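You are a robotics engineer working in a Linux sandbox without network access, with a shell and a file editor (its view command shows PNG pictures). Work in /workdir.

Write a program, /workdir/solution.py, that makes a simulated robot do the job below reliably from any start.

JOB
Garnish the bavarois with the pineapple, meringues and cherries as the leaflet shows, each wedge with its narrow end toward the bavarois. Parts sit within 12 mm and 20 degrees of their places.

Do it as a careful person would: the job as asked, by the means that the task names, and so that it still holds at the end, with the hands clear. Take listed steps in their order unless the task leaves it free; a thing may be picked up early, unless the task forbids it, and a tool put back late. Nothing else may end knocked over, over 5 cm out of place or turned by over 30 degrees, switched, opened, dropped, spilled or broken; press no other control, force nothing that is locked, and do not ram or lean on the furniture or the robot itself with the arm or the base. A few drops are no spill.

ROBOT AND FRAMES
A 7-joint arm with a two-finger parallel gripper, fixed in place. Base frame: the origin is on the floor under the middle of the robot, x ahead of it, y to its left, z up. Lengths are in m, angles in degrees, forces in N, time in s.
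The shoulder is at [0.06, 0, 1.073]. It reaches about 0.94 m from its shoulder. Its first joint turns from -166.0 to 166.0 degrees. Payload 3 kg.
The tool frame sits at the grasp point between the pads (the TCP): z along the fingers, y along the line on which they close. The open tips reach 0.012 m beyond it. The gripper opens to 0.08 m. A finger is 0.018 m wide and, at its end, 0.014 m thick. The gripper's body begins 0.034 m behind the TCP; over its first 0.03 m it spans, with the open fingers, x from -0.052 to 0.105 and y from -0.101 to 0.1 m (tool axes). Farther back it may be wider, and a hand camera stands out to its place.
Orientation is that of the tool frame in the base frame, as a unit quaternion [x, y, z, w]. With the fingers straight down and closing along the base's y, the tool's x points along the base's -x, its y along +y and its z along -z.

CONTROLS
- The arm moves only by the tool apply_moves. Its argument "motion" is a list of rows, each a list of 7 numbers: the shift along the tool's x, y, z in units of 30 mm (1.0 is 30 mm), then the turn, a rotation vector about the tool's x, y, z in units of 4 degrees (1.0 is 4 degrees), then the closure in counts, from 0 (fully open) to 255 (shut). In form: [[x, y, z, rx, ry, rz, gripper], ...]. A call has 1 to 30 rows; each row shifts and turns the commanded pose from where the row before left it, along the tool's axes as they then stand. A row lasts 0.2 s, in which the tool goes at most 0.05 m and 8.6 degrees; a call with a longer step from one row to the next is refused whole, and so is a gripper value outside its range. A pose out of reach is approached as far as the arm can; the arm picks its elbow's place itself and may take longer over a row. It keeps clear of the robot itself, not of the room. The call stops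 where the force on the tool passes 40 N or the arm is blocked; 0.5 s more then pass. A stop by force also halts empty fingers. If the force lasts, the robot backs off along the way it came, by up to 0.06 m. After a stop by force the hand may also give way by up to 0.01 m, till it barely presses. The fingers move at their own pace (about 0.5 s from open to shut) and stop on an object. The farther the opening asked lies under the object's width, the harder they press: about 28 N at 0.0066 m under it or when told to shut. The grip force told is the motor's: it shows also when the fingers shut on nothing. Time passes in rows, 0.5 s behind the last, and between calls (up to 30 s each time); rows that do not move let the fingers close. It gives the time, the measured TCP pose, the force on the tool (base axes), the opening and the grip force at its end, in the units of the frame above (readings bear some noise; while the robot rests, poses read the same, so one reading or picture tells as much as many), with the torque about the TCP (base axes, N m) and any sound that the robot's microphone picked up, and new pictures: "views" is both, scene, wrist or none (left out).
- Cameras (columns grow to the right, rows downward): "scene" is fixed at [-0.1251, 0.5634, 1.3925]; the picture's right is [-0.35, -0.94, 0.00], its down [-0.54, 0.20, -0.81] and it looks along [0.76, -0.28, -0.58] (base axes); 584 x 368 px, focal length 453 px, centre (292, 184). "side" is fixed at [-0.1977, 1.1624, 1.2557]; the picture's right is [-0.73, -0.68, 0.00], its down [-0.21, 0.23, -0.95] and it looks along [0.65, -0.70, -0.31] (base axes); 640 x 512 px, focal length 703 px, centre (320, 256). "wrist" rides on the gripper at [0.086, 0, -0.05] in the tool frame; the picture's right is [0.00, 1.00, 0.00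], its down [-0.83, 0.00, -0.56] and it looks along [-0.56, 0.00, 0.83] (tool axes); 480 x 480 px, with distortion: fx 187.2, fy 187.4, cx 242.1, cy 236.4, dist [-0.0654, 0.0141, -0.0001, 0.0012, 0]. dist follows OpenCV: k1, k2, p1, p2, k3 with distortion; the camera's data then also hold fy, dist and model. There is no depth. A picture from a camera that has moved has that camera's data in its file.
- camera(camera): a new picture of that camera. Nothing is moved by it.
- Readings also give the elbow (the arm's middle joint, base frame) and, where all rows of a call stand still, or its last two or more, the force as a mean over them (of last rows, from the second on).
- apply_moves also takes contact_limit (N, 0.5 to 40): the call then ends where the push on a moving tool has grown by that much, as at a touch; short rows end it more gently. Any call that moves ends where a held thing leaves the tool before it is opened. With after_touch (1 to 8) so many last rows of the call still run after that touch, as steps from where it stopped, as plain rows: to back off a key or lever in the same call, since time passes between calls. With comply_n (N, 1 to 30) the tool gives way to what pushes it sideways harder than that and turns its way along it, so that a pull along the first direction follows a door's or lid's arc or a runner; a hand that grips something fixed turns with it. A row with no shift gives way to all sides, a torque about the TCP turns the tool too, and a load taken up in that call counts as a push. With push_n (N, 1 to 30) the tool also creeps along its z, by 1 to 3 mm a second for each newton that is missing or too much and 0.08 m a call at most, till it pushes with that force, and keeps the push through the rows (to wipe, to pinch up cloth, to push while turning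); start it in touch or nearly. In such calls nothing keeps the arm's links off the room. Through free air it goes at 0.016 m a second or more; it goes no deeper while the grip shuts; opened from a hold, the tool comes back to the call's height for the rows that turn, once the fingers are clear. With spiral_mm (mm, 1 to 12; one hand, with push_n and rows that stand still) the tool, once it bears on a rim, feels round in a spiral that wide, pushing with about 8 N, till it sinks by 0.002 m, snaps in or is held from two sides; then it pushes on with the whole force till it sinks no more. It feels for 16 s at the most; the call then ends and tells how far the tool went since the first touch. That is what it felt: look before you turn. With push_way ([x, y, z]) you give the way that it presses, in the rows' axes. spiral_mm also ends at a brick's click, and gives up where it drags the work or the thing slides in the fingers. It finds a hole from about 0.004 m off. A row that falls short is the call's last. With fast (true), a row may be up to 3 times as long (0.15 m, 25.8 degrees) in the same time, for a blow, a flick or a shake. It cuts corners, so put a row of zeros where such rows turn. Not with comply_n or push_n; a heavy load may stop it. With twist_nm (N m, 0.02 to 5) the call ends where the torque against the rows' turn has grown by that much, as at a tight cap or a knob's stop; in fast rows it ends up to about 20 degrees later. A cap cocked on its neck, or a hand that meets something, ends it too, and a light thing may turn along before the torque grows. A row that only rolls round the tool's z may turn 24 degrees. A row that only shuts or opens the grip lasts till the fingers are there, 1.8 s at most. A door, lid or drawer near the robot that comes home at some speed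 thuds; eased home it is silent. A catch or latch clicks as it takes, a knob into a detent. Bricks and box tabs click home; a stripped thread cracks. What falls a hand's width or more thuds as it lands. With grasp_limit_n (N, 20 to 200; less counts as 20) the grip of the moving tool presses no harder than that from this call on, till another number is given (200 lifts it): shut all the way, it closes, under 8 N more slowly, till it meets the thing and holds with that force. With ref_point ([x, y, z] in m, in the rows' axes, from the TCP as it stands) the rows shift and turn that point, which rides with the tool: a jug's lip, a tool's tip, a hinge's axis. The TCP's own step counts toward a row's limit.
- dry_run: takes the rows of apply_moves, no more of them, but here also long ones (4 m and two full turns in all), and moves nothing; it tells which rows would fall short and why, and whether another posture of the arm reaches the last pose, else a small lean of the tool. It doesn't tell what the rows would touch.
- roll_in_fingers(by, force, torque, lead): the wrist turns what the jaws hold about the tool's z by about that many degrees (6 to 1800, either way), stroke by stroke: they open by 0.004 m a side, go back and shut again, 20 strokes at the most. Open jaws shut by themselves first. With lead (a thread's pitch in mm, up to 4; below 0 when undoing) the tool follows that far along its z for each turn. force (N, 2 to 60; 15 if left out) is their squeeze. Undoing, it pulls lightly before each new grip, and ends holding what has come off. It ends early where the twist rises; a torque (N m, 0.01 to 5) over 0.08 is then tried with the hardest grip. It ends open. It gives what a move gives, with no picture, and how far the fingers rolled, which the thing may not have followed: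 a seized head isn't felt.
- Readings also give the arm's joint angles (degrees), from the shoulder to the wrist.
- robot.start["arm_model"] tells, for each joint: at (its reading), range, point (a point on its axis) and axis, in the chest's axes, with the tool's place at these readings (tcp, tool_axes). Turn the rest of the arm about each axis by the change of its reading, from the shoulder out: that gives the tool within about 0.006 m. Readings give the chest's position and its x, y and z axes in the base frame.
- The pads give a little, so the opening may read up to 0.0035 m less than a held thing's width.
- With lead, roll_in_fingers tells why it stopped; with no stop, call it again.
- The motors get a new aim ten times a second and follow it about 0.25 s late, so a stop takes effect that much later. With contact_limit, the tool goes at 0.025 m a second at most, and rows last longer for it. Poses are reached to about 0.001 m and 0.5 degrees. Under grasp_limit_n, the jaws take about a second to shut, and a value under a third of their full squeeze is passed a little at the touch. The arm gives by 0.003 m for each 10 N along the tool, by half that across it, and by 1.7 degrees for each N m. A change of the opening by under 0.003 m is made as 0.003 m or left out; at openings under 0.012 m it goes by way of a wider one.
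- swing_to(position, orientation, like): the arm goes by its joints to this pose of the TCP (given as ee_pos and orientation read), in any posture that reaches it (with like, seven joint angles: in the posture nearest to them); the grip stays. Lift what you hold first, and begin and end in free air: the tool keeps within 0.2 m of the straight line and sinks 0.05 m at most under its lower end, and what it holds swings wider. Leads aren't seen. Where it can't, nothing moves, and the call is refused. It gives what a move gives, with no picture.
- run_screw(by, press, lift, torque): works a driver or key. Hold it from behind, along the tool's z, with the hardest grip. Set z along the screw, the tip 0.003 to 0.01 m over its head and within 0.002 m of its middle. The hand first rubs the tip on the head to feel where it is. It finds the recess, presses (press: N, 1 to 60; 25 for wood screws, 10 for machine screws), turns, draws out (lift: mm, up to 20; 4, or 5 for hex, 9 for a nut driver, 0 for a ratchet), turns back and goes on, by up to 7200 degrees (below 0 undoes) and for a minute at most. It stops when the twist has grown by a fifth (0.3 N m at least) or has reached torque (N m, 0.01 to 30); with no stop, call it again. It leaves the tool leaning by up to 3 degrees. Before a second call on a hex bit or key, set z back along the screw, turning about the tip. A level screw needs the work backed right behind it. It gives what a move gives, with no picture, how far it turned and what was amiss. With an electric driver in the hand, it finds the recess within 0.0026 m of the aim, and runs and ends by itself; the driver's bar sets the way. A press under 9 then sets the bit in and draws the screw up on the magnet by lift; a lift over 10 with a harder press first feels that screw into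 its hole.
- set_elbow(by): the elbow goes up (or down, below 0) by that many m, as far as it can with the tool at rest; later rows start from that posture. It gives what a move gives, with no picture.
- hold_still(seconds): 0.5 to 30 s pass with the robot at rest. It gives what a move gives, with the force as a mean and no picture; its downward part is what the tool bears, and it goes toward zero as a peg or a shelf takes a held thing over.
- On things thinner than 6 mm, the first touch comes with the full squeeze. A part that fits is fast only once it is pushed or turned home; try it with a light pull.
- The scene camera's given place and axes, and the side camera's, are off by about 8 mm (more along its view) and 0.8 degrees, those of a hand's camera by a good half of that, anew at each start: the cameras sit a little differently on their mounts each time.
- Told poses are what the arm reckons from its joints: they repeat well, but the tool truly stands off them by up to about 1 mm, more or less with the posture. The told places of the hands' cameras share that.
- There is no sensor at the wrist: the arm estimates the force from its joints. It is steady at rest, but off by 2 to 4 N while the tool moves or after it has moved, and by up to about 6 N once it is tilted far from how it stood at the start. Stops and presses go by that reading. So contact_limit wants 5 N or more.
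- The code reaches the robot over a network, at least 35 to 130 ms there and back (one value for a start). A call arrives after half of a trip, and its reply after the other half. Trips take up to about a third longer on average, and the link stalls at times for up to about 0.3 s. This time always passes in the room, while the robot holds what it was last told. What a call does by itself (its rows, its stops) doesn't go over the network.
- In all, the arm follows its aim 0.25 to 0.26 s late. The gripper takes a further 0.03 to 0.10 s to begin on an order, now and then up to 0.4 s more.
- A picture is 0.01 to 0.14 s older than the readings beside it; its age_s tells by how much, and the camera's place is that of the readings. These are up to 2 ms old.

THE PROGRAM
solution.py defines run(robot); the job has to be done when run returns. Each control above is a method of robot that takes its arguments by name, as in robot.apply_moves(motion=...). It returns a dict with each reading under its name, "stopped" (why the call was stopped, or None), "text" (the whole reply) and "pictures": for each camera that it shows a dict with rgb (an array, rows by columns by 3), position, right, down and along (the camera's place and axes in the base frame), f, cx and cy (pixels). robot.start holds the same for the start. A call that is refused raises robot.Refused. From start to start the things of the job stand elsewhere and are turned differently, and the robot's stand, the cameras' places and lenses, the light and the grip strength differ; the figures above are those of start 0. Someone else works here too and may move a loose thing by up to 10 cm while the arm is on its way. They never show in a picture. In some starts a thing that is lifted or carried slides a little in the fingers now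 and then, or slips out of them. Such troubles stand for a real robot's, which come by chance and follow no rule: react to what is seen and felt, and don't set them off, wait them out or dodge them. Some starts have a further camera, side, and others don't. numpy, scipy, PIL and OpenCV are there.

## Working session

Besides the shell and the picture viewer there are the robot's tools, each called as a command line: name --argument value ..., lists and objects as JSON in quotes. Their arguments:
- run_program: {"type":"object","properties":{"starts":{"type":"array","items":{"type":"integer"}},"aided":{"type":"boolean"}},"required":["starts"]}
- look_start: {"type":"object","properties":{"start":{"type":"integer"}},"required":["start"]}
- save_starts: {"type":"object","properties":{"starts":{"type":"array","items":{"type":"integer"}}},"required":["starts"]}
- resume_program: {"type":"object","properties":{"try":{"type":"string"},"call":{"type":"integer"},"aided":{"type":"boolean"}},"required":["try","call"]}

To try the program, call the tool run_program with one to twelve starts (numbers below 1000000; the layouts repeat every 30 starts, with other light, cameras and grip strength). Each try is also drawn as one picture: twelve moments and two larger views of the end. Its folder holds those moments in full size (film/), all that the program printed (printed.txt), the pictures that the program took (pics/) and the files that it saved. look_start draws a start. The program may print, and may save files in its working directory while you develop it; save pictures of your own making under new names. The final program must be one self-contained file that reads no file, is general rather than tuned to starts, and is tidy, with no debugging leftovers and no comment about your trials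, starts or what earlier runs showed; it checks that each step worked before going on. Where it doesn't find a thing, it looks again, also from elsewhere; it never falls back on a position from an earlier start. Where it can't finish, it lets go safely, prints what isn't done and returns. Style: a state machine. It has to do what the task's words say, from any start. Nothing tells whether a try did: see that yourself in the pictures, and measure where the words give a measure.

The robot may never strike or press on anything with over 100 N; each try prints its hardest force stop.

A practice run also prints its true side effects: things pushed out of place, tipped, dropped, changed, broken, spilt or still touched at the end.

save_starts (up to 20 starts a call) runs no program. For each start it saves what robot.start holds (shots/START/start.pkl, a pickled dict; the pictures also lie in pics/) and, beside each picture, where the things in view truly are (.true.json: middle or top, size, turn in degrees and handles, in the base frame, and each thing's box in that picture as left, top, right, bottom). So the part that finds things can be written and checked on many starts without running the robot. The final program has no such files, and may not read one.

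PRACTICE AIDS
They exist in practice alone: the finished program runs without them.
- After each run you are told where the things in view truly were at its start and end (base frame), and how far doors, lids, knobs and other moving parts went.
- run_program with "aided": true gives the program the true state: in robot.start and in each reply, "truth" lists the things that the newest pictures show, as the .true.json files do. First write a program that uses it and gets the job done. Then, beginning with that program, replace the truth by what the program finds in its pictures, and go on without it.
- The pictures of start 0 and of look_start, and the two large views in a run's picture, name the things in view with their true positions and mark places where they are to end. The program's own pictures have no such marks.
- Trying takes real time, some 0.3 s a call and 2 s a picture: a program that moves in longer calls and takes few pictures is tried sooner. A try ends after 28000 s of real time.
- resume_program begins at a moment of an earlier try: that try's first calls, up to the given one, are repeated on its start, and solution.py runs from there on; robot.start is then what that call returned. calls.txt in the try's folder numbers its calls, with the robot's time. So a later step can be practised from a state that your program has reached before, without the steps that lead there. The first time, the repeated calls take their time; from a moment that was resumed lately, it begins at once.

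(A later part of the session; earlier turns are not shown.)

```bash
cd /workdir && cat src/c_view.py
```

```text
# --------------------------------------------------------------------------
# Pictures
# --------------------------------------------------------------------------

def smooth(image, sigma):
    return cv2.GaussianBlur(image, (0, 0), sigma)


def ramp(values, low, high):
    return np.clip((values - low) / (high - low), 0.0, 1.0)


def closed(image, span):
    """The image with dark gaps up to so many pixels wide filled in."""
    return cv2.morphologyEx(image, cv2.MORPH_CLOSE, cv2.getStructuringElement(cv2.MORPH_ELLIPSE, (int(span) | 1,) * 2))


def over_ground(values, low, high, span):
    """How far each pixel's value lies over the median round it, which is taken to be between low and high."""
    ground = cv2.medianBlur(np.uint8(255 * ramp(values, low, high)), span)
    return values - low - ground * np.float32((high - low) / 255)


def pixels_at(image, pixels, fill=0.0):
    """The image's values at (column, row) pairs."""
    flat = np.ascontiguousarray(pixels.reshape(-1, pixels.shape[-2], 2), np.float32)
    values = cv2.remap(image, flat, None, cv2.INTER_LINEAR, borderMode=cv2.BORDER_CONSTANT, borderValue=fill)
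    return values.reshape(pixels.shape[:-1])


def level_grid(middle, half, cell):
    """A square of points round the middle, at its height."""
    steps = cell * np.arange(-round(half / cell), round(half / cell) + 1)
    x, y = np.meshgrid(steps, steps)
    return middle + np.dstack([x, y, np.zeros_like(x)])


def ring_mean(image, inner, outer, cell):
    """For each cell of a level grid, the mean over a ring round it."""
    radius = level_distance(level_grid(np.zeros(3), outer, cell), np.zeros(3))
    kernel = ((radius >= inner) & (radius <= outer)).astype(np.float32)
    return cv2.filter2D(image, -1, kernel / kernel.sum())


def peak(scores):
    return np.unravel_index(np.argmax(scores), scores.shape)


class View:
    """A picture, its camera's geometry and its colours as logarithms, which shade does not change.

    mount: how far the camera truly sits from its told place, as a shift and a turn in its own axes.
    """

    def __init__(self, picture, mount=np.zeros(6)):
        self.picture = picture
        self.mounted(mount)
        channels = np.log(smooth(np.asarray(picture["rgb"], np.float32), 0.6) + 4.0)
        self.light = channels[..., 1].copy()
        self.red, self.blue = channels[..., 0] - self.light, channels[..., 2] - self.light
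        self.clear = np.ones_like(self.light)

    def mounted(self, mount):
        told = np.column_stack([self.picture[axis] for axis in ("right", "down", "along")])
        self.position = np.asarray(self.picture["position"]) + told @ mount[:3]
        self.axes = told @ Rotation.from_rotvec(mount[3:], degrees=True).as_matrix()
        return self

    def project(self, points):
        """The pixels of these points; those outside the lens's field land outside the picture."""
        local = (points - self.position) @ self.axes
        ahead = local[..., 2] > 0.4 * np.linalg.norm(local, axis=-1)
        depth = np.where(ahead, local[..., 2], 1.0)
        x, y = local[..., 0] / depth, local[..., 1] / depth
        lens = self.picture
        if lens.get("dist") is not None:
            k1, k2, p1, p2, k3 = lens["dist"]
            r2 = x * x + y * y
            gain = 1 + r2 * (k1 + r2 * (k2 + r2 * k3))
            x, y = (x * gain + 2 * p1 * x * y + p2 * (r2 + 2 * x * x),
                    y * gain + 2 * p2 * x * y + p1 * (r2 + 2 * y * y))
        pixels = np.stack([lens["f"] * x + lens["cx"], lens.get("fy", lens["f"]) * y + lens["cy"]], axis=-1)
        return np.where(ahead[..., None], pixels, -1000.0)

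    def sample(self, image, points, fill=0.0):
        return pixels_at(image, self.project(points), fill)

    def cover(self, points):
        """Mark what lies behind the convex body with these points as hidden."""
        pixels = self.project(points)
        pixels = pixels[pixels[:, 0] > -1000.0]
        if len(pixels) >= 3:
            cv2.fillConvexPoly(self.clear, cv2.convexHull(np.round(pixels).astype(np.int32)), 0.0)


FINGER_SHADE = np.vstack([box_points([-0.011, 0.011], [-0.002, 0.017], [0.014, -0.008]),
                          box_points([-0.012, 0.012], [0.004, 0.034], [-0.036])])
BODY_SHADE = box_points([-0.01, 0.023], np.linspace(-0.1, 0.1, 21), [-0.033, -0.06])


def wrist_view(reading, mount):
    """The hand camera's picture, with what the hand itself hides marked."""
    view = View(reading["pictures"]["wrist"], mount)
    axes = Rotation.from_quat(reading["orientation"]).as_matrix()
    finger = FINGER_SHADE + [0.0, reading["opening"] / 2, 0.0]
    for points in (finger, finger * [1, -1, 1], BODY_SHADE):
        view.cover(np.asarray(reading["ee_pos"]) + points @ axes.T)
    return view


# --------------------------------------------------------------------------
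# Finding the plate, the leaflet and the trays
# --------------------------------------------------------------------------

PLATE_SCORE = 0.009


def find_plate(view, middle, half):
    """The likeliest middle of a teal plate under a yellow top, with its score."""
    cell = 0.004
    grid = level_grid(at_height(middle, PLATE_RIM_Z), half + 0.16, cell)
    teal = view.sample(np.clip(view.blue - view.red, -0.3, 0.15), grid, -0.2)
    yellow = view.sample(np.clip(-view.blue - 0.15, 0.0, 0.27) * view.clear, grid + (TOP_Z - PLATE_RIM_Z) * UP)
    rim = ring_mean(teal, 0.105, 0.13, cell) - ring_mean(teal, 0.135, 0.16, cell)
    scores = np.maximum(rim, 0.0) * ring_mean(yellow, 0.0, 0.058, cell) * (level_distance(grid, middle) < half)
    return scores.max(), at_height(grid[peak(scores)], 0.0)


def find_hollows(view, middle):
    """The plate's site and the pixels of the four hollows' middles, or None."""
    cell, rim = 0.0005, 0.010
    grid = level_grid(at_height(middle, TOP_Z), 0.085, cell)
    orange = ramp(view.sample(view.red - view.blue, grid), 0.0, 1.6)
    spots = ring_mean(orange, 0.0, 0.008, cell) - ring_mean(orange, 0.012, 0.016, cell)
    middles = level_grid(grid[len(grid) // 2, len(grid) // 2], 0.025, 0.001)
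    pattern = HOLLOW_RADIUS * unit(np.arange(0.0, 90.0, 1.5)[:, None] + 90.0 * np.arange(4))
    cells = (middles[:, :, None, None] + pattern - grid[0, 0])[..., :2] / cell
    scores = np.sort(pixels_at(spots, cells.reshape(len(middles), -1, 2)).reshape(cells.shape[:-1]))[..., :3].mean(-1)
    row, column, turn = peak(scores)
    if scores.max() < 0.08:
        return None
    circle = unit(np.arange(0.0, 360.0, 7.5))
    pixels = []
    for hollow in middles[row, column] + pattern[turn]:
        for half, step in ((0.005, 0.0005), (0.0006, 0.0001)):
            tries = level_grid(hollow, half, step)
            outer, inner = (view.sample(view.light, tries[:, :, None] + r * circle) for r in (rim + 0.0008, rim - 0.0008))
            hollow = tries[peak(np.tanh(np.abs(outer - inner) / 0.12).mean(axis=-1))]
        pixels.append(view.project(hollow))
    return Site(at_height(middles[row, column], 0.0), bearing(pattern[turn, 0])), np.array(pixels)


def calibrate(sightings):
    """The hand camera's mount and the plate's site that fit the hollows in all views, and the misfit in pixels."""
    guess = sightings[0][1]

    def misfit(values):
        errors = []
        for view, site, pixels in sightings:
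            yaw = values[8] + 90.0 * round((site.yaw - guess.yaw) / 90.0)
            hollows = [*values[6:8], TOP_Z] + HOLLOW_RADIUS * unit(yaw + 90.0 * np.arange(4))
            errors.append((view.mounted(values[:6]).project(hollows) - pixels).ravel() / 0.5)
        return np.concatenate(errors + [values[:3] / 0.004, values[3:6] / 0.4])

    fit = least_squares(misfit, [*np.zeros(6), *guess.pos[:2], guess.yaw], loss="soft_l1",
                        x_scale=[0.001] * 3 + [0.3] * 3 + [0.001] * 2 + [1.0])
    return fit.x[:6], Site(at_height(fit.x[6:8], 0.0), fit.x[8]), 0.5 * np.median(np.abs(fit.fun[:-6]))


LEAFLET_PLATES = ((-0.1535, 0.190, 0.045, 0.0335),     # the drawn plates: middle and half axes on its face
                  (-0.026, 0.071, 0.0685, 0.051),
                  (0.1255, 0.0645, 0.0515, 0.0515))
LEAFLET_SCORE = 0.05


def leaflet_face(leaflet, marks):
    """The points at these (right, up) marks on the leaflet's face."""
    lean = np.radians(LEAFLET_LEAN)
    upward = np.sin(lean) * unit(leaflet.yaw + 90.0) + np.cos(lean) * UP
    return leaflet.pos + marks[:, :1] * unit(leaflet.yaw) + marks[:, 1:2] * upward


def leaflet_points(leaflet):
    right = np.linspace(-0.5, 0.5, 15) * (LEAFLET_WIDTH + 0.01)
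    return leaflet_face(leaflet, box_points(right, np.linspace(0.0, LEAFLET_LENGTH, 11), [0.0]))


def find_leaflet(view, plate):
    """The leaflet's site, from the teal plates drawn on it, with its score."""
    circle = unit(np.arange(0.0, 360.0, 20.0))[:, :2]
    bands = ((0.88, 1.0), (1.15, -0.6), (0.4, -0.4))
    marks = np.vstack([[u, v] + size * circle * [a, b] for u, v, a, b in LEAFLET_PLATES for size, _ in bands])
    weights = np.tile(np.repeat([w for _, w in bands], len(circle)), len(LEAFLET_PLATES)) / (3 * len(circle))
    teal = np.where(view.clear, np.clip(view.blue - view.red, -0.4, 0.1), -0.2).astype(np.float32)

    def best_of(grid, yaw):
        scores = view.sample(teal, leaflet_face(Site(grid.reshape(-1, 1, 3), yaw), marks), -0.2) @ weights
        return scores.max(), Site(grid.reshape(-1, 3)[scores.argmax()], yaw)

    grid = level_grid(at_height(plate.pos, TABLE_Z + 0.0015), 0.45, 0.01)
    facing = bearing(plate.pos - SHOULDER) - 90.0
    _, site = max((best_of(grid, facing + turn) for turn in np.arange(-75.0, 76.0, 5.0)), key=first)
    grid = level_grid(site.pos, 0.012, 0.002)
    return max((best_of(grid, site.yaw + turn) for turn in np.arange(-5.0, 5.1, 1.0)), key=first)


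TRAY_SCORE = 0.5


def find_tray(view, near):
    """The site of the tray round this point, from the sharp lines of its rim, with its score."""
    cell = 0.001
    grid = level_grid(at_height(near, TRAY_RIM_Z - 0.002), 0.28, cell)
    light, seen = view.sample(view.light, grid), view.sample(view.clear, grid)
    seen = cv2.erode(seen, np.ones((7, 7))) > 0.99
    lines = smooth(light, 1.0) - smooth(light, 3.0)
    slopes = [cv2.Sobel(lines, cv2.CV_32F, *order) / 8 for order in ((1, 0), (0, 1))]
    along = np.linspace(-0.85, 0.85, 16)[:, None]

    def best_of(middles, yaw):
        x, y = unit(yaw), unit(yaw + 90.0)
        sides = []
        for across, lengthwise, (reach, length) in ((x, y, TRAY_HALF), (y, x, TRAY_HALF[::-1])):
            crossing = np.abs(slopes[0] * across[0] + slopes[1] * across[1])
            parallel = np.abs(slopes[0] * lengthwise[0] + slopes[1] * lengthwise[1])
            edge = smooth(np.where(seen, np.tanh(np.maximum(crossing - 2 * parallel, 0) / 0.012), 0.3).astype(np.float32), 2.0)
            for side in (-1, 1):
                points = middles[:, :, None] + side * (reach - 0.003) * across + along * length * lengthwise
                sides.append(pixels_at(edge, (points - grid[0, 0])[..., :2] / cell).mean(axis=-1))
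        scores = np.mean(sides, axis=0)
        return scores.max(), Site(at_height(middles[peak(scores)], TRAY_Z), yaw)

    middles = level_grid(grid[len(grid) // 2, len(grid) // 2], 0.11, 0.003)
    _, site = max((best_of(middles, yaw) for yaw in np.arange(0.0, 180.0, 3.0)), key=first)
    middles = level_grid(site.pos, 0.004, 0.001)
    return max((best_of(middles, site.yaw + turn) for turn in np.arange(-2.0, 2.1, 0.5)), key=first)


# --------------------------------------------------------------------------
# Finding the garnishes
# --------------------------------------------------------------------------

NEW_SCORES = {WEDGE: 0.22, MERINGUE: 0.19, RING: 0.20, CHERRY: 0.25}
KNOWN_SCORES = {WEDGE: 0.14, MERINGUE: 0.18, RING: 0.06, CHERRY: 0.16}      # enough where such a part was before
SIGHT = 0.34                # parts are made out up to this far from the camera
FAIR_VIEW, GOOD_VIEW, FULL_VIEW = 0.7, 0.9, 0.98
STANDING_SCORES = {WEDGE: 0.5, MERINGUE: 0.4}       # a part that fits so well upright has not fallen
RIDGES = 8                  # round a meringue
# Bands of its surface: how far they face outward and upward, and rings on them as (radius, height).
CONE = (0.85, 0.52), ((0.0128, 0.008), (0.0115, 0.011), (0.0098, 0.014), (0.008, 0.017), (0.006, 0.02))
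BULGE = (0.98, 0.18), ((0.0125, 0.002), (0.0132, 0.005), (0.0128, 0.008), (0.0115, 0.011), (0.0098, 0.014))
FOOT = (0.0, -0.5), ((0.0105, 0.0), (0.0085, 0.0), (0.0065, 0.0))


def likeness(view, kind):
    """How much each pixel has this kind's colour, from 0 to 1. A meringue shares its pale one with the trays."""
    if kind is CHERRY:
        return ramp(view.red + 0.5 * np.minimum(view.blue, 0.0), 0.3, 0.7)
    if kind is MERINGUE:
        pale = ramp(view.blue, -0.65, -0.5) * ramp(view.red, -0.14, -0.06) * (1 - ramp(view.red, 0.35, 0.5))
        return pale * ramp(view.light - np.median(view.light), -1.0, -0.7)
    size = view.picture["f"] * RING.width / (view.position[2] - TRAY_Z)
    span = int(np.clip(2.6 * size, 61, 241)) | 1
    flesh = ramp(over_ground(-view.blue - np.maximum(view.red - 0.4, 0.0), -0.1, 0.6, span), 0.25, 0.65)
    glare = ramp(over_ground(view.light, 2.5, 5.6, span), 0.0, 0.2) * closed(flesh, min(0.5 * size, 35))
    return closed(np.maximum(flesh, glare), 5)


def outline(view, part, above=0.0, count=48):
    """Evenly spread pixels on the outline of the part above this height, and the outward normals there."""
    points = part.placed(np.maximum(part.kind.hull, [-1.0, -1.0, above]))
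    corners = cv2.convexHull(view.project(points).astype(np.float32))[:, 0]
    sides = np.roll(corners, -1, axis=0) - corners
    lengths = np.linalg.norm(sides, axis=1) + 1e-9
    ends = np.cumsum(lengths)
    spread = (np.arange(count) + 0.5) / count * ends[-1]
    side = np.searchsorted(ends, spread)
    forward = sides[side] / lengths[side, None]
    pixels = corners[side] + forward * (spread - ends[side] + lengths[side])[:, None]
    return pixels, forward @ [[0.0, -1.0], [1.0, 0.0]]


def rosette_scores(view, image, part, shifts):
    """For each shift of a meringue, how much its surface there looks pale and ridged; about 1 for a true one."""
    angles = np.arange(0.0, 360.0, 45.0 / RIDGES)
    sight = (view.position - part.pos - 0.014 * UP) @ part.rotation
    ridged, pale = [], []
    for (out, up), rings in (BULGE, FOOT) if part.fallen else (CONE,):
        facing = (out * unit(angles) + up * UP) @ sight > 0.35 * np.linalg.norm(sight)
        points = part.placed(np.array([r * unit(angles) + z * UP for r, z in rings]))
        pixels = view.project(points + shifts[..., None, None, :])
        light = pixels_at(view.light, pixels)
        ripple = light - (np.roll(light, 4, axis=-1) + np.roll(light, -4, axis=-1)) / 2
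        in_step, power = (np.abs(uniform_filter1d(values.mean(axis=-2), 17, mode="wrap"))
                          for values in (ripple * np.exp(1j * RIDGES * np.radians(angles)), ripple ** 2))
        ridged.append((in_step / (np.sqrt(power) + 0.01))[..., facing])
        pale.append(pixels_at(image, pixels).mean(axis=-2)[..., facing])
    ridged, pale = (values.sum(axis=-1) / max(values.shape[-1], 8) for values in (np.dstack(ridged), np.dstack(pale)))
    return ridged / 0.4 * ramp(pale, 0.4, 0.8)


def outline_scores(view, image, part, shifts, above=0.0):
    """For each shift of the part, how well the picture shows its outline there; 1 at best."""
    pixels, normals = outline(view, part, above)
    middle = part.pos + part.kind.height / 2 * UP
    pixels = pixels + (view.project(middle + shifts) - view.project(middle))[..., None, :]

    def across(channel, out):
        return pixels_at(channel, pixels + out * normals)

    def edge(out):
        steps = [weight * (across(channel, out - 1.3) - across(channel, out + 1.3))
                 for weight, channel in ((1.0, view.light), (2.0, view.red), (2.0, view.blue))]
        return np.tanh(np.linalg.norm(steps, axis=0) / 0.15)

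    seen = across(view.clear, 1.0) + 1e-6
    share = np.minimum(seen.mean(axis=-1) / 0.7, 1.0)
    if part.kind is MERINGUE:
        sharpness = np.average((edge(-1.3) + edge(0.3)) / 2 - 0.7 * edge(3.5), axis=-1, weights=seen)
        return share * sharpness * rosette_scores(view, image, part, shifts)
    band = 0.0044 * view.picture["f"] / np.linalg.norm(middle - view.position)
    profile = [across(image, out) for out in np.linspace(-band, band, 8)]
    overhang = 2 * np.mean(profile, axis=0) - 1
    even, square, contrast = (np.average(values, axis=-1, weights=seen)
                              for values in (overhang, overhang ** 2, profile[0] - profile[-1]))
    misfit = np.sqrt(square - 0.75 * even ** 2)     # blur gives an even overhang, which counts less
    return share * (1 - 2 * misfit) * ramp(contrast, 0.35, 0.75)


def expected(part, known):
    return any(part.matches(other, 0.008, 20.0) for other in known)


def fit_part(view, image, part, known):
    """The part moved and turned to where its outline fits best, with its score."""
    def fit(start, turn, half, step):
        shifts = level_grid(np.zeros(3), half, step)
        turned = replace(start, yaw=wrap(start.yaw + turn))
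        scores = outline_scores(view, image, turned, shifts)
        if start.kind is WEDGE and not start.fallen:    # seen at a flat angle, its wet sides mirror the plate
            scores = np.maximum(scores, outline_scores(view, image, turned, shifts, WEDGE.height) - 0.08)
        return scores.max(), replace(turned, pos=start.pos + shifts[peak(scores)])

    def merit(result):      # from some sides a wedge has the same outline either way round
        return result[0] + 0.12 * (part.kind is WEDGE and expected(result[1], known))

    if not part.directed:
        return fit(fit(part, 0.0, 0.015, 0.0015)[1], 0.0, 0.002, 0.0004)
    half, step, turn_step = (0.0075, 0.00125, 10.0) if part.kind is WEDGE else (0.0135, 0.0015, 20.0)
    rough = sorted((fit(part, turn, half, step) for turn in np.arange(0.0, 360.0, turn_step)), key=merit, reverse=True)
    return max((fit(guess, turn, 0.0016, 0.0004) for _, guess in rough[:3] for turn in np.arange(-6.0, 6.1, 1.5)), key=merit)


def fit_stance(view, image, part, known):
    """Like fit_part, for a part that may have fallen. It is taken to stand unless it clearly fits better lying."""
    kind = part.kind
    score, standing = fit_part(view, image, replace(part, fall=UPRIGHT), known)
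    if not kind.falls or score > (KNOWN_SCORES if expected(standing, known) else STANDING_SCORES)[kind]:
        return score, standing
    better, lying = max((fit_part(view, image, replace(part, fall=fall), known) for fall in kind.falls), key=first)
    return max((score, standing), (better - 0.1, lying), key=first)


def likely_spots(view, image, kind, middle, half):
    """Where parts of this kind may stand near middle: patches of their colour, or of edges that run all ways."""
    cell, size = 0.0015, kind.width / 2
    grid = level_grid(middle, half + 0.04, cell)
    pixels = view.project(grid + 0.45 * kind.height * UP)
    plan = pixels_at(image, pixels)
    if kind is MERINGUE:
        slopes = np.gradient(pixels_at(view.light, pixels))
        x, y = slopes * cv2.erode(plan, np.ones((3, 3))) / np.maximum(np.hypot(*slopes), 0.03)
        xx, xy, yy = (smooth(term, 0.7 * size / cell) for term in (x * x, x * y, y * y))
        scores = xx + yy - np.hypot(xx - yy, 2 * xy)
    else:
        hole = 0.45 * size if kind is RING else 0.0
        scores = ring_mean(plan, hole, size, cell) - 0.7 * ring_mean(plan, 1.5 * size, 1.5 * size + 0.006, cell)
    tops = (scores >= cv2.dilate(scores, np.ones((11, 11)))) & (scores > 0.2) & (level_distance(grid, middle) < half)
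    return grid[tops][np.argsort(-scores[tops])[:20]]


def find_parts(view, kind, middle, half, floor=None, known=(), lost=False):
    """Parts of this kind near middle, as (score, part). floor gives the height on which they stand, else middle's."""
    image = likeness(view, kind) * view.clear
    known = [part for part in known if part.kind is kind]
    fresh = [Part(kind, at_height(pos, floor(pos)) if floor else pos) for pos in likely_spots(view, image, kind, middle, half)]
    found = []
    for start in known + fresh:
        if any(level_distance(start.pos, part.pos) < 0.008 for _, part in found):
            continue
        score, part = (fit_stance if lost or start in known else fit_part)(view, image, start, known)
        if score > (KNOWN_SCORES if expected(part, known) else NEW_SCORES)[kind]:
            found.append((score, part))
    return found


def exposure(view, part):
    """How much of the part the picture would show well, from 0 to 1."""
    offset = part.pos - view.position
    near = 1 - ramp(np.linalg.norm(offset), SIGHT - 0.03, SIGHT + 0.07)
    steep = 1 - ramp(np.hypot(*offset[:2]) / max(-offset[2], 0.001), 1.2, 2.2)
    points = part.pos + revolved([(part.kind.radius, 0.0), (0.7 * part.kind.radius, 0.9 * part.kind.height)])
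    return min(near, steep, view.sample(view.clear, points).mean())


def credible(world, score, part):
    """Whether to believe a new find. A tray's rim or corner, or a mark on the floor, may look like a meringue."""
    if part.kind is not MERINGUE or world.tray_margin(part.pos) > 0.028:
        return True
    return score > 0.28 and abs(world.tray_margin(part.pos) - 0.003) > 0.009 and np.hypot(*part.pos[:2]) > STAND_RADIUS


def overlap(a, b):
    return np.linalg.norm(a.pos - b.pos) < 0.35 * (a.kind.width + b.kind.width)


def find_among(view, neighbours, parts):
    """Those of these parts that are there after all, judged by the outline that no neighbour runs into."""
    images = {part.kind: likeness(view, part.kind) * view.clear for part in parts}
    for other in neighbours:
        view.cover(other.pos + revolved([(other.kind.radius + 0.002, z) for z in (0.0, other.kind.height)]))
    fits = [(part, *fit_part(view, images[part.kind], part, [part])) for part in parts]
    return [fit for part, score, fit in fits if expected(fit, [part]) and score > KNOWN_SCORES[part.kind]]


def observe(world, view):
    """Bring the world's parts into line with a picture of the hand's camera; gives the parts that it shows.

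    A part that should be in full view and isn't found is struck off; a half-hidden one is kept as it was.
    """
    found, due = [], []

    def scan(kinds, level, half, floor, parts):
        due.extend(part for part in parts if exposure(view, part) > FULL_VIEW)
        traces = [part for part in world.traces[-6:] if world.lost(part.kind) and abs(part.pos[2] - level[2]) < 0.01]
        known = [part for part in parts + traces if exposure(view, part) > FAIR_VIEW]
        for kind in kinds:
            enough = FAIR_VIEW if world.lost(kind) else GOOD_VIEW
            found.extend((score, part) for score, part in find_parts(view, kind, level, half, floor, known, world.lost(kind))
                         if (exposure(view, part) > FAIR_VIEW if expected(part, known)
                             else exposure(view, part) > enough and credible(world, score, part)))

    if world.leaflet:
        view.cover(leaflet_points(world.leaflet))
    on_top = [part for part in world.parts if part.pos[2] > TOP_Z - 0.01]
    if view.position[2] > TOP_Z + 0.04:
        kinds = [kind for kind in STEPS
                 if kind in (RING, CHERRY) or world.lost(kind) or any(part.kind is kind for part in on_top)]
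        scan(kinds, at_height(world.plate.pos, TOP_Z), TOP_RADIUS - 0.004, world.top_under, on_top)
    view.cover(world.plate.pos + revolved([(FOOT_RADIUS - 0.002, PLATE_Z), (TOP_RADIUS + 0.001, TOP_Z)]))
    for part in on_top:
        view.cover(part.placed(1.1 * part.kind.hull))
    reach = np.sqrt(max(SIGHT ** 2 - (view.position[2] - TRAY_Z) ** 2, 0.0))
    scan(STEPS, at_height(view.position, TRAY_Z), reach, world.floor_under,
         [part for part in world.parts if part not in on_top])

    def rank(fit):
        score, part = fit
        return part.kind is not RING, part.kind is MERINGUE, not expected(part, world.parts), -score

    shown = []
    for _, part in sorted(found, key=rank):
        if sum(other.kind is part.kind for other in shown) < part.kind.count and not any(overlap(part, o) for o in shown):
            shown.append(part)
    shown += find_among(view, shown, [part for part in due if not any(overlap(part, other) for other in shown)])
    unseen = [part for part in world.parts if not any(overlap(part, other) for other in shown)]
    world.parts = shown + [part for part in unseen if part not in due]
    world.traces += [part for part in unseen if part in due]
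    return shown


def tray_hints(world, view):
    """Points on the table round which a distant picture shows most pineapple or cherries, the best first."""
    view.cover(world.plate.pos + revolved([(PLATE_RADIUS, PLATE_Z), (TOP_RADIUS, TOP_Z)]))
    if world.leaflet:
        view.cover(leaflet_points(world.leaflet))
    hints = []
    for kind in (WEDGE, CHERRY):
        points = np.array([part.pos for _, part in find_parts(view, kind, at_height(world.plate.pos, TRAY_Z), 0.55)])
        for point in points:
            company = level_distance(points, point) < 0.14
            hints.append((company.sum(), points[company].mean(axis=0)))
    return [point for _, point in sorted(hints, key=first, reverse=True)]
```

```bash
cd /workdir && cat src/d_job.py
```

```text
# --------------------------------------------------------------------------
# Driving the robot
# --------------------------------------------------------------------------

TOUCH = 6.0                     # N on the tool that end a careful move
FAINT_GRIP, LIGHT_GRIP = 0.4, 1.0      # N between the pads
GRIP_STEP = MAX_OPENING / 255


class Hand:
    """Moves the tool through Poses, works the grip and takes the hand camera's pictures."""

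    def __init__(self, robot):
        self.robot, self.reading = robot, robot.start
        self.closure = 0
        self.held = None            # the kind of part in the fingers
        self.mount = np.zeros(6)
        self.aim_pos, self.aim_axes = self.measured()

    def measured(self):
        return np.array(self.reading["ee_pos"], float), Rotation.from_quat(self.reading["orientation"]).as_matrix()

    @property
    def pose(self):
        _, y, z = self.aim_axes.T
        heading = bearing(y) + 90.0
        return Pose(self.aim_pos, heading, np.degrees(np.arctan2(z @ unit(heading), -z[2])))

    @property
    def opening(self):
        return self.reading["opening"]

    @property
    def force(self):
        """Between the pads."""
        return self.reading["grasp_force"]

    @property
    def twist(self):
        """How far the upper arm is turned about its length; 0 with the elbow straight up."""
        return abs(self.reading["joint angles"][2])

    @property
    def wound_up(self):
        """Whether the upper arm or the forearm is turned so far that the joints would soon run out."""
        return self.twist > 75.0 or abs(self.reading["joint angles"][4]) > 135.0

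    def still_row(self):
        return [0.0] * 6 + [self.closure]

    def send(self, rows, **options):
        for start in range(0, len(rows), 30):
            self.reading = self.robot.apply_moves(motion=rows[start:start + 30], **options)
            stopped, slack = self.reading["stopped"], self.force < LIGHT_GRIP
            if self.held and ("left the tool" in str(stopped) or (slack and self.held.squeeze_to)):
                self.held = None
            if stopped or "out of reach" in self.reading["text"]:
                self.aim_pos, self.aim_axes = self.measured()
                return False
        return True

    def move(self, way, step=0.035, **options):
        """Go through these poses; tells whether the last was reached."""
        rows, pos, axes = [], self.aim_pos, self.aim_axes
        for start, goal in zip([self.pose] + way, way):
            for pose in interpolate(start, goal, step, 7.0):
                turn = Rotation.from_matrix(axes.T @ pose.axes).as_rotvec(degrees=True)
                rows.append([*map(float, axes.T @ (pose.pos - pos) / 0.03), *map(float, turn / 4.0), self.closure])
                pos, axes = pose.pos, pose.axes
        if not self.send(rows + [self.still_row()], **options):
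            return False
        true_pos, true_axes = self.measured()
        miss, skew = np.linalg.norm(true_pos - pos), np.degrees(Rotation.from_matrix(true_axes.T @ axes).magnitude())
        self.aim_pos, self.aim_axes = (true_pos, true_axes) if miss > 0.0015 or skew > 0.8 else (pos, axes)
        return miss < 0.004 and skew < 2.5

    def raise_elbow(self):
        self.reading = self.robot.set_elbow(by=0.2)

    def unwind(self, goal):
        """Swing to this pose with the arm straightened. The tool swings wide, so the pose has to be high over everything."""
        like = [float(bearing(goal.pos - SHOULDER)), 0.0, 0.0, 120.0, 0.0, 50.0, 0.0]
        self.reading = self.robot.swing_to(position=goal.pos.tolist(), like=like,
                                           orientation=Rotation.from_matrix(goal.axes).as_quat().tolist())
        self.aim_pos, self.aim_axes = self.measured()

    def lower(self, goal):
        """Go down gently; tells whether the goal was reached. The force is only estimated, so a touch is checked once."""
        for _ in range(2):
            self.move([goal], 0.004, contact_limit=TOUCH)
            if np.linalg.norm(self.measured()[0] - goal.pos) < 0.0025:
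                return True
        return False

    def ask_opening(self, opening):
        """The fingers go to this opening during the next call."""
        self.closure = int(round(255 - opening / GRIP_STEP))

    def grip(self, opening):
        """Bring the fingers to this opening, and give the force between them."""
        self.held = None
        self.ask_opening(opening)
        self.send([self.still_row()])
        return self.force

    def pinch(self, width):
        """Close till the pads just bear, and give a part that is barely touched or caught askew time to settle.

        So small a step is only made by way of a wider opening.
        """
        opening, widest = width, width + 0.0005
        for _ in range(20):
            self.grip(opening + 0.005)
            force = self.grip(opening)
            if force > LIGHT_GRIP and self.opening < widest:
                return True
            if force < FAINT_GRIP:
                opening -= GRIP_STEP
        return False

    def take(self, kind):
        bears = self.grip(kind.squeeze_to) > LIGHT_GRIP if kind.squeeze_to else self.pinch(kind.width)
        self.held = kind if bears and self.opening < kind.width + 0.005 else None
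        return bool(self.held)

    def look(self):
        picture = self.robot.camera(camera="wrist")["pictures"]
        return wrist_view({**self.reading, "pictures": picture}, self.mount)


# --------------------------------------------------------------------------
# The job
# --------------------------------------------------------------------------

class State(Enum):
    FIND_PLATE = auto()
    MEASURE_PLATE = auto()
    FIND_TRAYS = auto()
    CHOOSE = auto()
    SEARCH = auto()
    APPROACH = auto()
    ALIGN = auto()
    GRASP = auto()
    CARRY = auto()
    PLACE = auto()
    INSPECT = auto()
    RECOVER = auto()
    FINISH = auto()
    DONE = auto()


MAX_VISITS = {State.FIND_PLATE: 3, State.FIND_TRAYS: 3, State.SEARCH: 12, State.APPROACH: 60,
              State.GRASP: 30, State.RECOVER: 15, State.INSPECT: 60}
SAFE_Z = 1.08                   # over everything on the table
CLOSE_VIEW, TRAY_VIEW, PLATE_VIEW = 0.16, 0.20, 0.27    # camera heights


class Job:
    """Each state is a method of the same name that gives the next state."""

    def __init__(self, robot):
        self.robot, self.hand, self.world = robot, Hand(robot), World()
        self.visits = Counter()
        self.kind = None            # of the step in hand
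        self.transfer = None
        self.searched = set()       # kinds that were searched for in vain since one of them was last moved
        self.overview = None

    def run(self):
        state = State.FIND_PLATE
        while state is not State.DONE:
            self.visits[state] += 1
            if self.visits[state] > MAX_VISITS.get(state, np.inf):
                state = State.FINISH
            try:
                state = getattr(self, state.name.lower())()
            except self.robot.Refused as refusal:
                print(f"The robot refused a call: {refusal}")
                state = State.DONE if state is State.FINISH else State.FINISH

    # ---- Moving and looking

    def travel(self, goal, opening):
        """Go to this pose clear of everything, with the arm kept from winding up; tells whether that worked."""
        hand = self.hand
        if hand.twist > 25.0:
            hand.raise_elbow()
        if hand.wound_up and not hand.held:
            hand.unwind(self.stand_back(self.world.plate.pos))
        return hand.move(route(self.world, hand.pose, goal, opening))

    def stand_back(self, target, turn=0.0):
        """Go high up, short of this point; gives the pose aimed at."""
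        goal = facing_back(at_height(target, SAFE_Z) - 0.16 * unit(bearing(target - SHOULDER)), turn)
        self.hand.move([self.hand.pose.at(max(SAFE_Z, self.hand.pose.pos[2])), goal])
        return goal

    def look_from_afar(self, target, turn=0.0):
        self.hand.ask_opening(MAX_OPENING)
        self.stand_back(target, turn)
        return self.hand.look()

    def look_down_at(self, target, height):
        """The picture from over this point, or None if the camera can't get there."""
        pose = vantage(self.world, self.hand.pose, at_height(target, TRAY_Z), height)
        if pose is None:
            return None
        self.travel(pose, self.hand.opening)
        return self.hand.look()

    def survey(self, target, height):
        """Look from over this point, and give the parts that are seen."""
        view = self.look_down_at(target, height)
        return observe(self.world, view) if view else []

    def sight_part(self, slack, turn_slack):
        """Look, and give the part of the transfer as far as is known now, if that is about where it was."""
        observe(self.world, self.hand.look())
        return next((part for part in self.world.parts if part.matches(self.transfer.part, slack, turn_slack)), None)

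    def aim_at(self, part):
        """Shift the grasp along with a better measure of its part; tells whether it is still free."""
        old, pick = self.transfer.part, self.transfer.pick
        turn = line_angle(part.yaw - old.yaw) if part.directed else 0.0
        pick = Pose(pick.pos + part.pos - old.pos, pick.heading + turn, pick.lean)
        self.transfer = replace(self.transfer, part=part, pick=pick)
        return np.isfinite(grasp_cost(self.world, pick, part.kind, part))

    # ---- Getting to know the table

    def find_plate(self):
        seen = [find_plate(View(picture), SHOULDER, 0.95) for picture in self.robot.start["pictures"].values()]
        guesses = [middle for score, middle in sorted(seen, key=first, reverse=True) if score > PLATE_SCORE]
        for guess in guesses + [SHOULDER + 0.6 * unit(a) for a in (0.0, 45.0, 90.0, -45.0, -90.0)]:
            view = self.look_from_afar(guess)
            score, middle = find_plate(view, guess, 0.3)
            if score > PLATE_SCORE and level_distance(middle, guess) > 0.08:
                view = self.look_from_afar(middle)
                score, middle = find_plate(view, middle, 0.08)
            if score > PLATE_SCORE:
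                self.world.plate, self.overview = Site(middle), view
                self.locate_leaflet()
                return State.MEASURE_PLATE
        return State.FINISH

    def locate_leaflet(self):
        for turn in (0.0, 40.0, -40.0):
            view = self.look_from_afar(self.world.plate.pos, turn) if turn else self.overview
            score, site = find_leaflet(view, self.world.plate)
            if score > LEAFLET_SCORE:
                self.world.leaflet = site
                return

    def measure_plate(self):
        """See the hollows from all sides, which also tells how the hand's camera truly sits."""
        sightings = []
        for turn, z in ((-80.0, 0.90), (0.0, 0.93), (90.0, 0.88), (180.0, 0.91)):
            self.travel(facing_back(at_height(self.world.plate.pos, z), turn), MAX_OPENING)
            view = self.hand.look()
            hollows = find_hollows(view, self.world.plate.pos)
            if hollows:
                sightings.append((view, *hollows))
        if len(sightings) >= 3:
            mount, site, misfit = calibrate(sightings)
            if misfit < 1.0:
                self.hand.mount, self.world.plate = mount, site
                self.overview.mounted(mount)
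                return State.FIND_TRAYS
        return State.FIND_PLATE

    def find_trays(self):
        """Each tray is looked for where the overview shows most of its garnishes."""
        world = self.world
        for hint in tray_hints(world, self.overview):
            if len(world.trays) == 2 or any(level_distance(hint, tray.pos) < 0.16 for tray in world.trays):
                continue
            view = self.look_down_at(hint, TRAY_VIEW + 0.04)
            score, tray = find_tray(view, hint) if view else (0.0, None)
            if score > TRAY_SCORE:
                world.trays.append(tray)
                self.survey(tray.pos, TRAY_VIEW)
        if len(world.trays) == 2:
            return State.CHOOSE
        self.overview = self.look_from_afar(world.plate.pos, 50.0 * (-1) ** self.visits[State.FIND_TRAYS])
        return State.FIND_TRAYS

    # ---- Garnishing

    def choose(self):
        """Take up the first step that is open and can be gone on with."""
        for kind in filter(self.world.open_places, STEPS):
            self.kind, self.transfer = kind, plan_transfer(self.world, kind)
            if kind not in self.searched and (self.world.missing(kind) > 0 or not self.transfer):
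                return State.SEARCH
            if self.transfer:
                return State.APPROACH
        return State.FINISH

    def search(self):
        """Look for a part that is missing or can't be taken: where it was last, on the trays and the plate, then all round."""
        world, kind, middle = self.world, self.kind, self.world.plate.pos
        traces = [part.pos for part in reversed(world.traces) if part.kind is kind][:3]
        near = [(pos, height) for height in (TRAY_VIEW, CLOSE_VIEW) for pos in traces]
        trays = [(tray.pos, TRAY_VIEW) for tray in world.trays]
        sides = [(middle + 0.12 * unit(a), CLOSE_VIEW) for a in world.plate.yaw + np.arange(22.5, 360.0, 90.0)]
        table = [(middle + r * unit(a), PLATE_VIEW) for r in (0.25, 0.45) for a in np.arange(0.0, 360.0, 45.0)]
        for target, height in near + trays + sides + table:
            if level_distance(target, SHOULDER) > STAND_RADIUS:
                for part in self.survey(target, height):
                    if part.kind is kind and on_table(part):    # or on the floor beyond its edge
                        self.survey(part.pos, CLOSE_VIEW)
            if world.missing(kind) <= 0 and (not world.open_places(kind) or plan_transfer(world, kind)):
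                return State.CHOOSE
        self.searched.add(kind)
        return State.CHOOSE

    def approach(self):
        opening = open_width(self.kind)
        self.hand.ask_opening(opening)
        if not self.travel(self.transfer.pick.raised(HOVER), opening):
            return State.RECOVER
        part = self.sight_part(0.006, 10.0)
        if part is None or part not in self.world.loose_parts(self.kind) or not self.aim_at(part):
            self.world.balks.append(self.transfer.pick)
            return State.CHOOSE
        return State.ALIGN

    def align(self):
        """From just over the part, check that it still lies where the last look showed it."""
        if not self.hand.move([self.transfer.pick.raised(self.kind.height + 0.004)], 0.015):
            return State.RECOVER
        before = self.transfer.part
        part = self.sight_part(0.004, 6.0)
        if part is not None:
            part.pos = (part.pos + before.pos) / 2
            if self.aim_at(part):
                return State.GRASP
        self.world.balks.append(self.transfer.pick)
        self.hand.move([self.hand.pose.raised(0.03)], 0.015)
        return State.CHOOSE

    def grasp(self):
        hand, pick = self.hand, self.transfer.pick
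        if not (hand.lower(pick) and hand.take(self.kind)):
            return State.RECOVER
        self.world.parts.remove(self.transfer.part)
        self.searched.discard(self.kind)
        for rise in (0.006, 0.025):
            if not (hand.move([pick.raised(rise)], 0.012) and hand.held and hand.force > FAINT_GRIP):
                return State.RECOVER
        return State.CARRY

    def carry(self):
        arrived = self.travel(self.transfer.put.raised(0.025), self.kind.width)
        return State.PLACE if arrived and self.hand.held else State.RECOVER

    def place(self):
        hand, put = self.hand, self.transfer.put
        hand.lower(put.raised(0.0015))
        hand.grip(open_width(self.kind))
        self.world.parts.append(replace(self.transfer.place, fall=self.transfer.part.fall))     # till it is seen
        hand.move([hand.pose.raised(0.04)], 0.015)
        return State.INSPECT

    def inspect(self):
        """Check where the plate stands and that the part is seen in its place; after the last one, that all are."""
        world, place = self.world, self.transfer.place
        if level_distance(place.pos, world.plate.pos) > PLATE_RADIUS:
            self.survey(place.pos, TRAY_VIEW)
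            return State.CHOOSE
        view = self.look_down_at(world.plate.pos, PLATE_VIEW) or self.hand.look()
        score, middle = find_plate(view, world.plate.pos, 0.15)
        if score > PLATE_SCORE and level_distance(middle, world.plate.pos) > 0.009:
            hollows = find_hollows(view, middle)
            world.plate = hollows[0] if hollows else Site(middle, world.plate.yaw)
            return State.INSPECT
        shown = observe(world, view)
        places = [place] if any(map(world.open_places, STEPS)) else sum(map(world.places, STEPS), [])
        for place in places:
            if not any(map(place.matches, shown)):
                shown += self.survey(place.pos, TRAY_VIEW)
        return State.CHOOSE

    def recover(self):
        """After a stop, a failed grip or a slip: set down what is still held, rise and look again."""
        self.let_go()
        world, here = self.world, self.hand.pose.pos
        world.balks.append(self.transfer.pick)
        world.traces.append(Part(self.kind, at_height(here, world.floor_under(here))))
        self.survey(here, TRAY_VIEW)
        return State.CHOOSE

    def let_go(self):
        hand = self.hand
        if hand.held:
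            pick = self.transfer.pick
            if level_distance(hand.pose.pos, pick.pos) > 0.005:
                self.travel(pick.raised(0.025), self.kind.width)
            hand.lower(pick.raised(0.001))
        hand.grip(open_width(self.kind))
        hand.move([hand.pose.raised(0.04)], 0.015)

    def finish(self):
        """Leave the hand empty and clear of everything, and say what isn't done."""
        if self.world.plate is None:
            print("Not done: the bavarois was not found.")
            return State.DONE
        if self.hand.held:
            self.let_go()
        if self.hand.pose.pos[2] < TOP_Z + 0.1:
            self.travel(facing_back(at_height(self.world.plate.pos, TOP_Z + 0.15)), self.hand.opening)
        undone = [f"{len(places)} of {kind.count} ({kind.name})" for kind in STEPS
                  if (places := self.world.open_places(kind))]
        print("Not done; still to be placed: " + ", ".join(undone) + "." if undone else "The bavarois is garnished.")
        return State.DONE


def run(robot):
    Job(robot).run()
```

```bash
cd /workdir && cat src/dev_wrap.py w/seq.py w/show.py w/show2.py w/sum.py w/t_obs.py; ls runs | tail -20
```

```text
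import pickle, builtins, traceback
_NAMES={'pineapple wedge':WEDGE,'meringue':MERINGUE,'pineapple ring':RING,'cocktail cherry':CHERRY}
_TAG={'find_plate':'overview','measure_plate':'calib','find_trays':'tray','approach':'hover','align':'near','inspect':'check'}
_RNG=np.random.default_rng(); _DROPS={} #DROPS
def _p(*a):
    with open('dev.txt','a') as f: builtins.print(*a,file=f)
class _Proxy:
    def __init__(s,robot): s._r=robot; s.start=robot.start; s.Refused=robot.Refused; s.log=[('start',robot.start)]; s.tag=''; s.truth=robot.start.get('truth',[]); s.last=robot.start
    due=False
    def drop(s,kw):
        s.due=False; rows=kw['motion']; k=int(_RNG.integers(0,max(len(rows)-3,1))); c=rows[0][6]
        rows=rows[:k]+[r[:6]+[c-30] for r in rows[k:k+2]]+[[0.0]*6+[c-30],[0.0]*6+[c]]
        r=s._r.apply_moves(motion=rows); s._r.hold_still(seconds=1.0); T=s._r.camera(camera='scene')['truth']+s._r.camera(camera='wrist')['truth']
        _p('   DROP at',r['ee_pos'],r.get('sound'),{(t['name'][-6:],*t['centre'],t['tilt']) for t in T if t['name'] in _NAMES and t['tilt']>20})
        return {**r,'stopped':'stopped: the held thing left the tool'}
    def __getattr__(s,name):
        def call(**kw):
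            r=s.drop(kw) if name=='apply_moves' and s.tag=='carry' and s.due else getattr(s._r,name)(**kw)
            if name=='camera': r={**{k:v for k,v in s.last.items()},**{k:v for k,v in r.items() if v is not None}}
            else: s.last=r
            s.truth=r.get('truth',s.truth); s.log.append((s.tag,r))
            odd=[l for l in r['text'].split('\n') if l.split(':')[0] not in s.start and not l.startswith(('joints allow','mean force','stops so far'))]
            if name=='swing_to': _p('   ! swing',s.tag,r['joint angles'])
            if name not in('camera','set_elbow') and (r.get('stopped') or odd): _p('   !',s.tag,r.get('clock'),r.get('ee_pos'),r.get('ft_force'),r.get('opening'),r.get('grasp_force'),odd)
            return r
        return call
def run(robot):
    px=_Proxy(robot); job=Job(px)
    if robot.start['clock']>5:
        job.world.traces+=[Part(k,np.array([0.0,0.0,0.0])) for k in (WEDGE,MERINGUE)]
        px.start={**robot.start,'pictures':robot.camera(camera='scene')['pictures']}
    def near(kind,pos):
        c=[t for t in px.truth if _NAMES.get(t['name']) is kind]
        return min(c,key=lambda t:np.linalg.norm(np.array(t['centre'])-pos),default=None)
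    def err(part):
        t=near(part.kind,part.pos)
        if t is None: return '-'
        return '%s%s%s'%((1000*(t['centre']-part.pos)[:2]).round(1),' y%.0f'%wrap(t['yaw']-part.yaw) if part.kind is WEDGE else '',' tilt%d'%t['tilt'] if t['tilt']>4 else '')
    def wrapf(name,f):
        def g():
            px.tag=_TAG.get(name,name); n0=len(px.log)
            if name=='carry' and _DROPS.get(job.kind.name,0)>0 and _RNG.random()<0.6: _DROPS[job.kind.name]-=1; px.due=True
            nxt=f(); t=job.transfer; x=''; h=job.hand
            if name=='choose' and nxt is State.APPROACH: x='%s %s -> %s cost %.2f lean %s h %.1f turn %d %d'%(t.part.kind.name+' FALLEN %d'%t.part.yaw*t.part.fallen,t.part.pos.round(3),t.place.pos.round(3),t.cost,'%d'%t.pick.lean+'/%d'%t.put.lean*bool(t.put.lean!=t.pick.lean),1000*(t.pick.pos[2]-t.part.pos[2]),t.pick.turn,t.put.turn)
            if name in('approach','align'): x='err '+err(t.part)
            if name in('grasp','carry'):
                th=near(job.kind,h.measured()[0])
                x='open %.1f/%.1f'%(1000*h.opening,h.reading['grasp_force'])+(' rel %s tilt %d'%((h.measured()[1].T@(th['centre']-h.measured()[0])*1000).round(1),th['tilt']) if th else '')
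            if name=='inspect': x='placed '+err(t.place)
            if name=='measure_plate': x='mount %s %s'%((1000*h.mount[:3]).round(1),h.mount[3:].round(2))
            if name in('find_trays','search','inspect','recover','approach','align'): x+=' n '+''.join(str(k.count-job.world.missing(k)) for k in STEPS)
            _p('%5.0f %4d %-8s> %-8s %s'%(h.reading['clock'],n0,name[:8],nxt.name[:8].lower(),x)); return nxt
        return g
    for st in State:
        if hasattr(job,st.name.lower()): setattr(job,st.name.lower(),wrapf(st.name.lower(),getattr(job,st.name.lower())))
    try: job.run()
    finally: pickle.dump(px.log,open('log.pkl','wb'))
# seq.py RUNDIR i0 i1 : grip readings with the nearest garnish relative to the tool
import sys; sys.path.insert(0,'/workdir/w')
from data import *
from scipy.spatial.transform import Rotation as R
L=load(f'/workdir/runs/{sys.argv[1]}/log.pkl')
for i in range(int(sys.argv[2]),int(sys.argv[3])):
    t,r=L[i]; p=np.array(r['ee_pos']); A=R.from_quat(r['orientation']).as_matrix()
    T=[x for x in r.get('truth',[]) if x['name'].split()[-1] in('wedge','meringue','ring','cherry')]
    x=min(T,key=lambda x:np.linalg.norm(x['centre']-p),default=None)
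    print(i,t,r['clock'],p.round(4),'open %.1f F %.1f'%(1000*r['opening'],r['grasp_force']),r['ft_force'],(x['name'][-6:],(A.T@(x['centre']-p)*1000).round(1).tolist(),'yaw-rel %.0f'%((x['yaw']-np.degrees(np.arctan2(A[1,1],A[0,1])))%45),x['tilt']) if x else '',r.get('stopped') or '',r.get('sound') or '')
# show.py run idx... : wrist pictures of a log (full or crop round x,y,z with -c)
import sys; sys.path.insert(0,'/workdir/w')
from data import *; from build import *; from calib import calib; from mont import mont
import cv2
a=sys.argv[1:]; c=None
if '-c' in a: i=a.index('-c'); c=np.array(eval(a[i+1])); del a[i:i+2]
L=load(glob.glob(f'/workdir/runs/{a[0]}*/log.pkl')[0]); S=module(); mount=calib(S,L)[0]; ims=[]
for i in map(int,a[1:]):
    while not L[i][1].get('pictures'): i+=1
    t,r=L[i]; v=S.wrist_view(r,mount); im=v.picture['rgb'].copy()
    if c is not None:
        m=v.project(c); h=0.04*187/np.linalg.norm(c-v.position)
        im=cv2.warpAffine(im,np.array([[h/120,0,m[0]-h],[0,h/120,m[1]-h]]),(240,240),flags=cv2.INTER_CUBIC|cv2.WARP_INVERSE_MAP)
    else: im=cv2.resize(im,(400,400),interpolation=cv2.INTER_AREA)
    cv2.putText(im,'%d %s'%(i,t),(2,12),0,0.45,(255,0,0)); ims.append(im)
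cv2.imwrite('/tmp/m.png',mont(ims,min(len(ims),5 if c is not None else 3))[...,::-1])
# show2.py RUN:idx:x,y,z ... : crops from several runs in one sheet
import sys; sys.path.insert(0,'/workdir/w')
from data import *; from build import *; from calib import calib; from mont import mont
import cv2
S=module(); ims=[]; cache={}
for a in sys.argv[1:]:
    run,i,c=a.split(':'); c=np.array(eval(c)); i=int(i)
    if run not in cache:
        L=load(glob.glob(f'/workdir/runs/{run}/log.pkl')[0]); cache[run]=L,calib(S,L)[0]
    L,mount=cache[run]
    while not L[i][1].get('pictures'): i+=1
    t,r=L[i]; v=S.wrist_view(r,mount); im=v.picture['rgb'].copy()
    m=v.project(c); h=0.045*187/np.linalg.norm(c-v.position)
    im=cv2.warpAffine(im,np.array([[h/120,0,m[0]-h],[0,h/120,m[1]-h]]),(240,240),flags=cv2.INTER_CUBIC|cv2.WARP_INVERSE_MAP)
    cv2.putText(im,'%s %d %s'%(run[4:],i,t),(2,12),0,0.45,(255,0,0)); ims.append(im)
cv2.imwrite('/tmp/m.png',mont(ims,min(len(ims),5))[...,::-1])
# sum.py RUNPREFIX : outcome of each run from the last truth, plus the odd lines of dev.txt
import sys,glob,pickle,re,numpy as np
for d in sorted(sum((glob.glob(f'/workdir/runs/{p}*') for p in sys.argv[1].split(',')),[])):
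    try: T=open(d+'/dev.txt').read().split('\n')
    except Exception: print(d,'no dev.txt'); continue
    print('==',d.split('/')[-1],open(d+'/printed.txt').read().strip()[-200:],'| t',[l for l in T if l.strip()][-1].split()[0])
    n=0
    for i,l in enumerate(T):
        odd=('DROP' in l or 'recover' in l or 'search' in l or re.search(r'(approach|align) *> choose',l) or ('!' in l and 'changed by as much' not in l) or re.search(r'tilt ?(\d\d+)',l) and 'inspect' in l and int(re.search(r'tilt ?(\d\d+)',l)[1])>20
             or re.search(r'find_pla> (?!measure)|measure_> (?!find_tra)|find_tra> (?!choose)|choose *> finish|inspect > inspect',l) and 0 or re.search(r'measure_> find_pla|find_tra> find_tra|inspect > inspect',l))
        m=re.search(r'placed \[ *(\S+) +(\S+) *\]',l)
        if m and np.hypot(float(m[1]),float(m[2]))>4: odd=True
        if odd and (n:=n+1)<int(sys.argv[2] if len(sys.argv)>2 else 14): print("   ",l.strip()[:170])
# t_obs.py RUN idx... : observe() on these pictures in sequence, starting from an empty world
import sys; sys.path.insert(0,'/workdir/w')
from data import *; from build import *; from calib import calib
S=module(); L=load(glob.glob(f'/workdir/runs/{sys.argv[1]}*/log.pkl')[0]); mount,site,e=calib(S,L)
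W=S.World(plate=site); ov=next(r for t,r in L if t=='overview' and r.get('pictures')); W.leaflet=S.find_leaflet(S.wrist_view(ov,mount),site)[1]
tr={}
for t,r in L:
    for th in r.get('truth',[]):
        if 'tray' in th['name']: tr.setdefault(tuple(np.round(th['centre'][:2],1)),th)
W.trays=[S.Site(S.at_height(th['centre'],S.TRAY_Z),th['yaw']) for th in tr.values()]
for i in map(int,sys.argv[2:]):
    while not L[i][1].get('pictures'): i+=1
    sh=S.observe(W,S.wrist_view(L[i][1],mount))
    print(i,L[i][0],[(p.kind.name[0],(1000*p.pos).round().astype(int).tolist(),round(p.yaw)) for p in sh])
    print('   truth',[(t['name'].split()[-1][0],(1000*np.array(t['centre'])).round().astype(int).tolist(),t['yaw'],t['tilt']) for t in L[i][1]['truth'] if t['name'].split()[-1] in('wedge','meringue','ring','cherry')])
031_start28
031_start29
031_start30
031_start32
031_start4
032_start1
032_start2
032_start3
032_start5
032_start6
032_start8
033_start0
033_start11
033_start19
033_start2
033_start22
033_start7
034_start0
035_start0
036_start7
```

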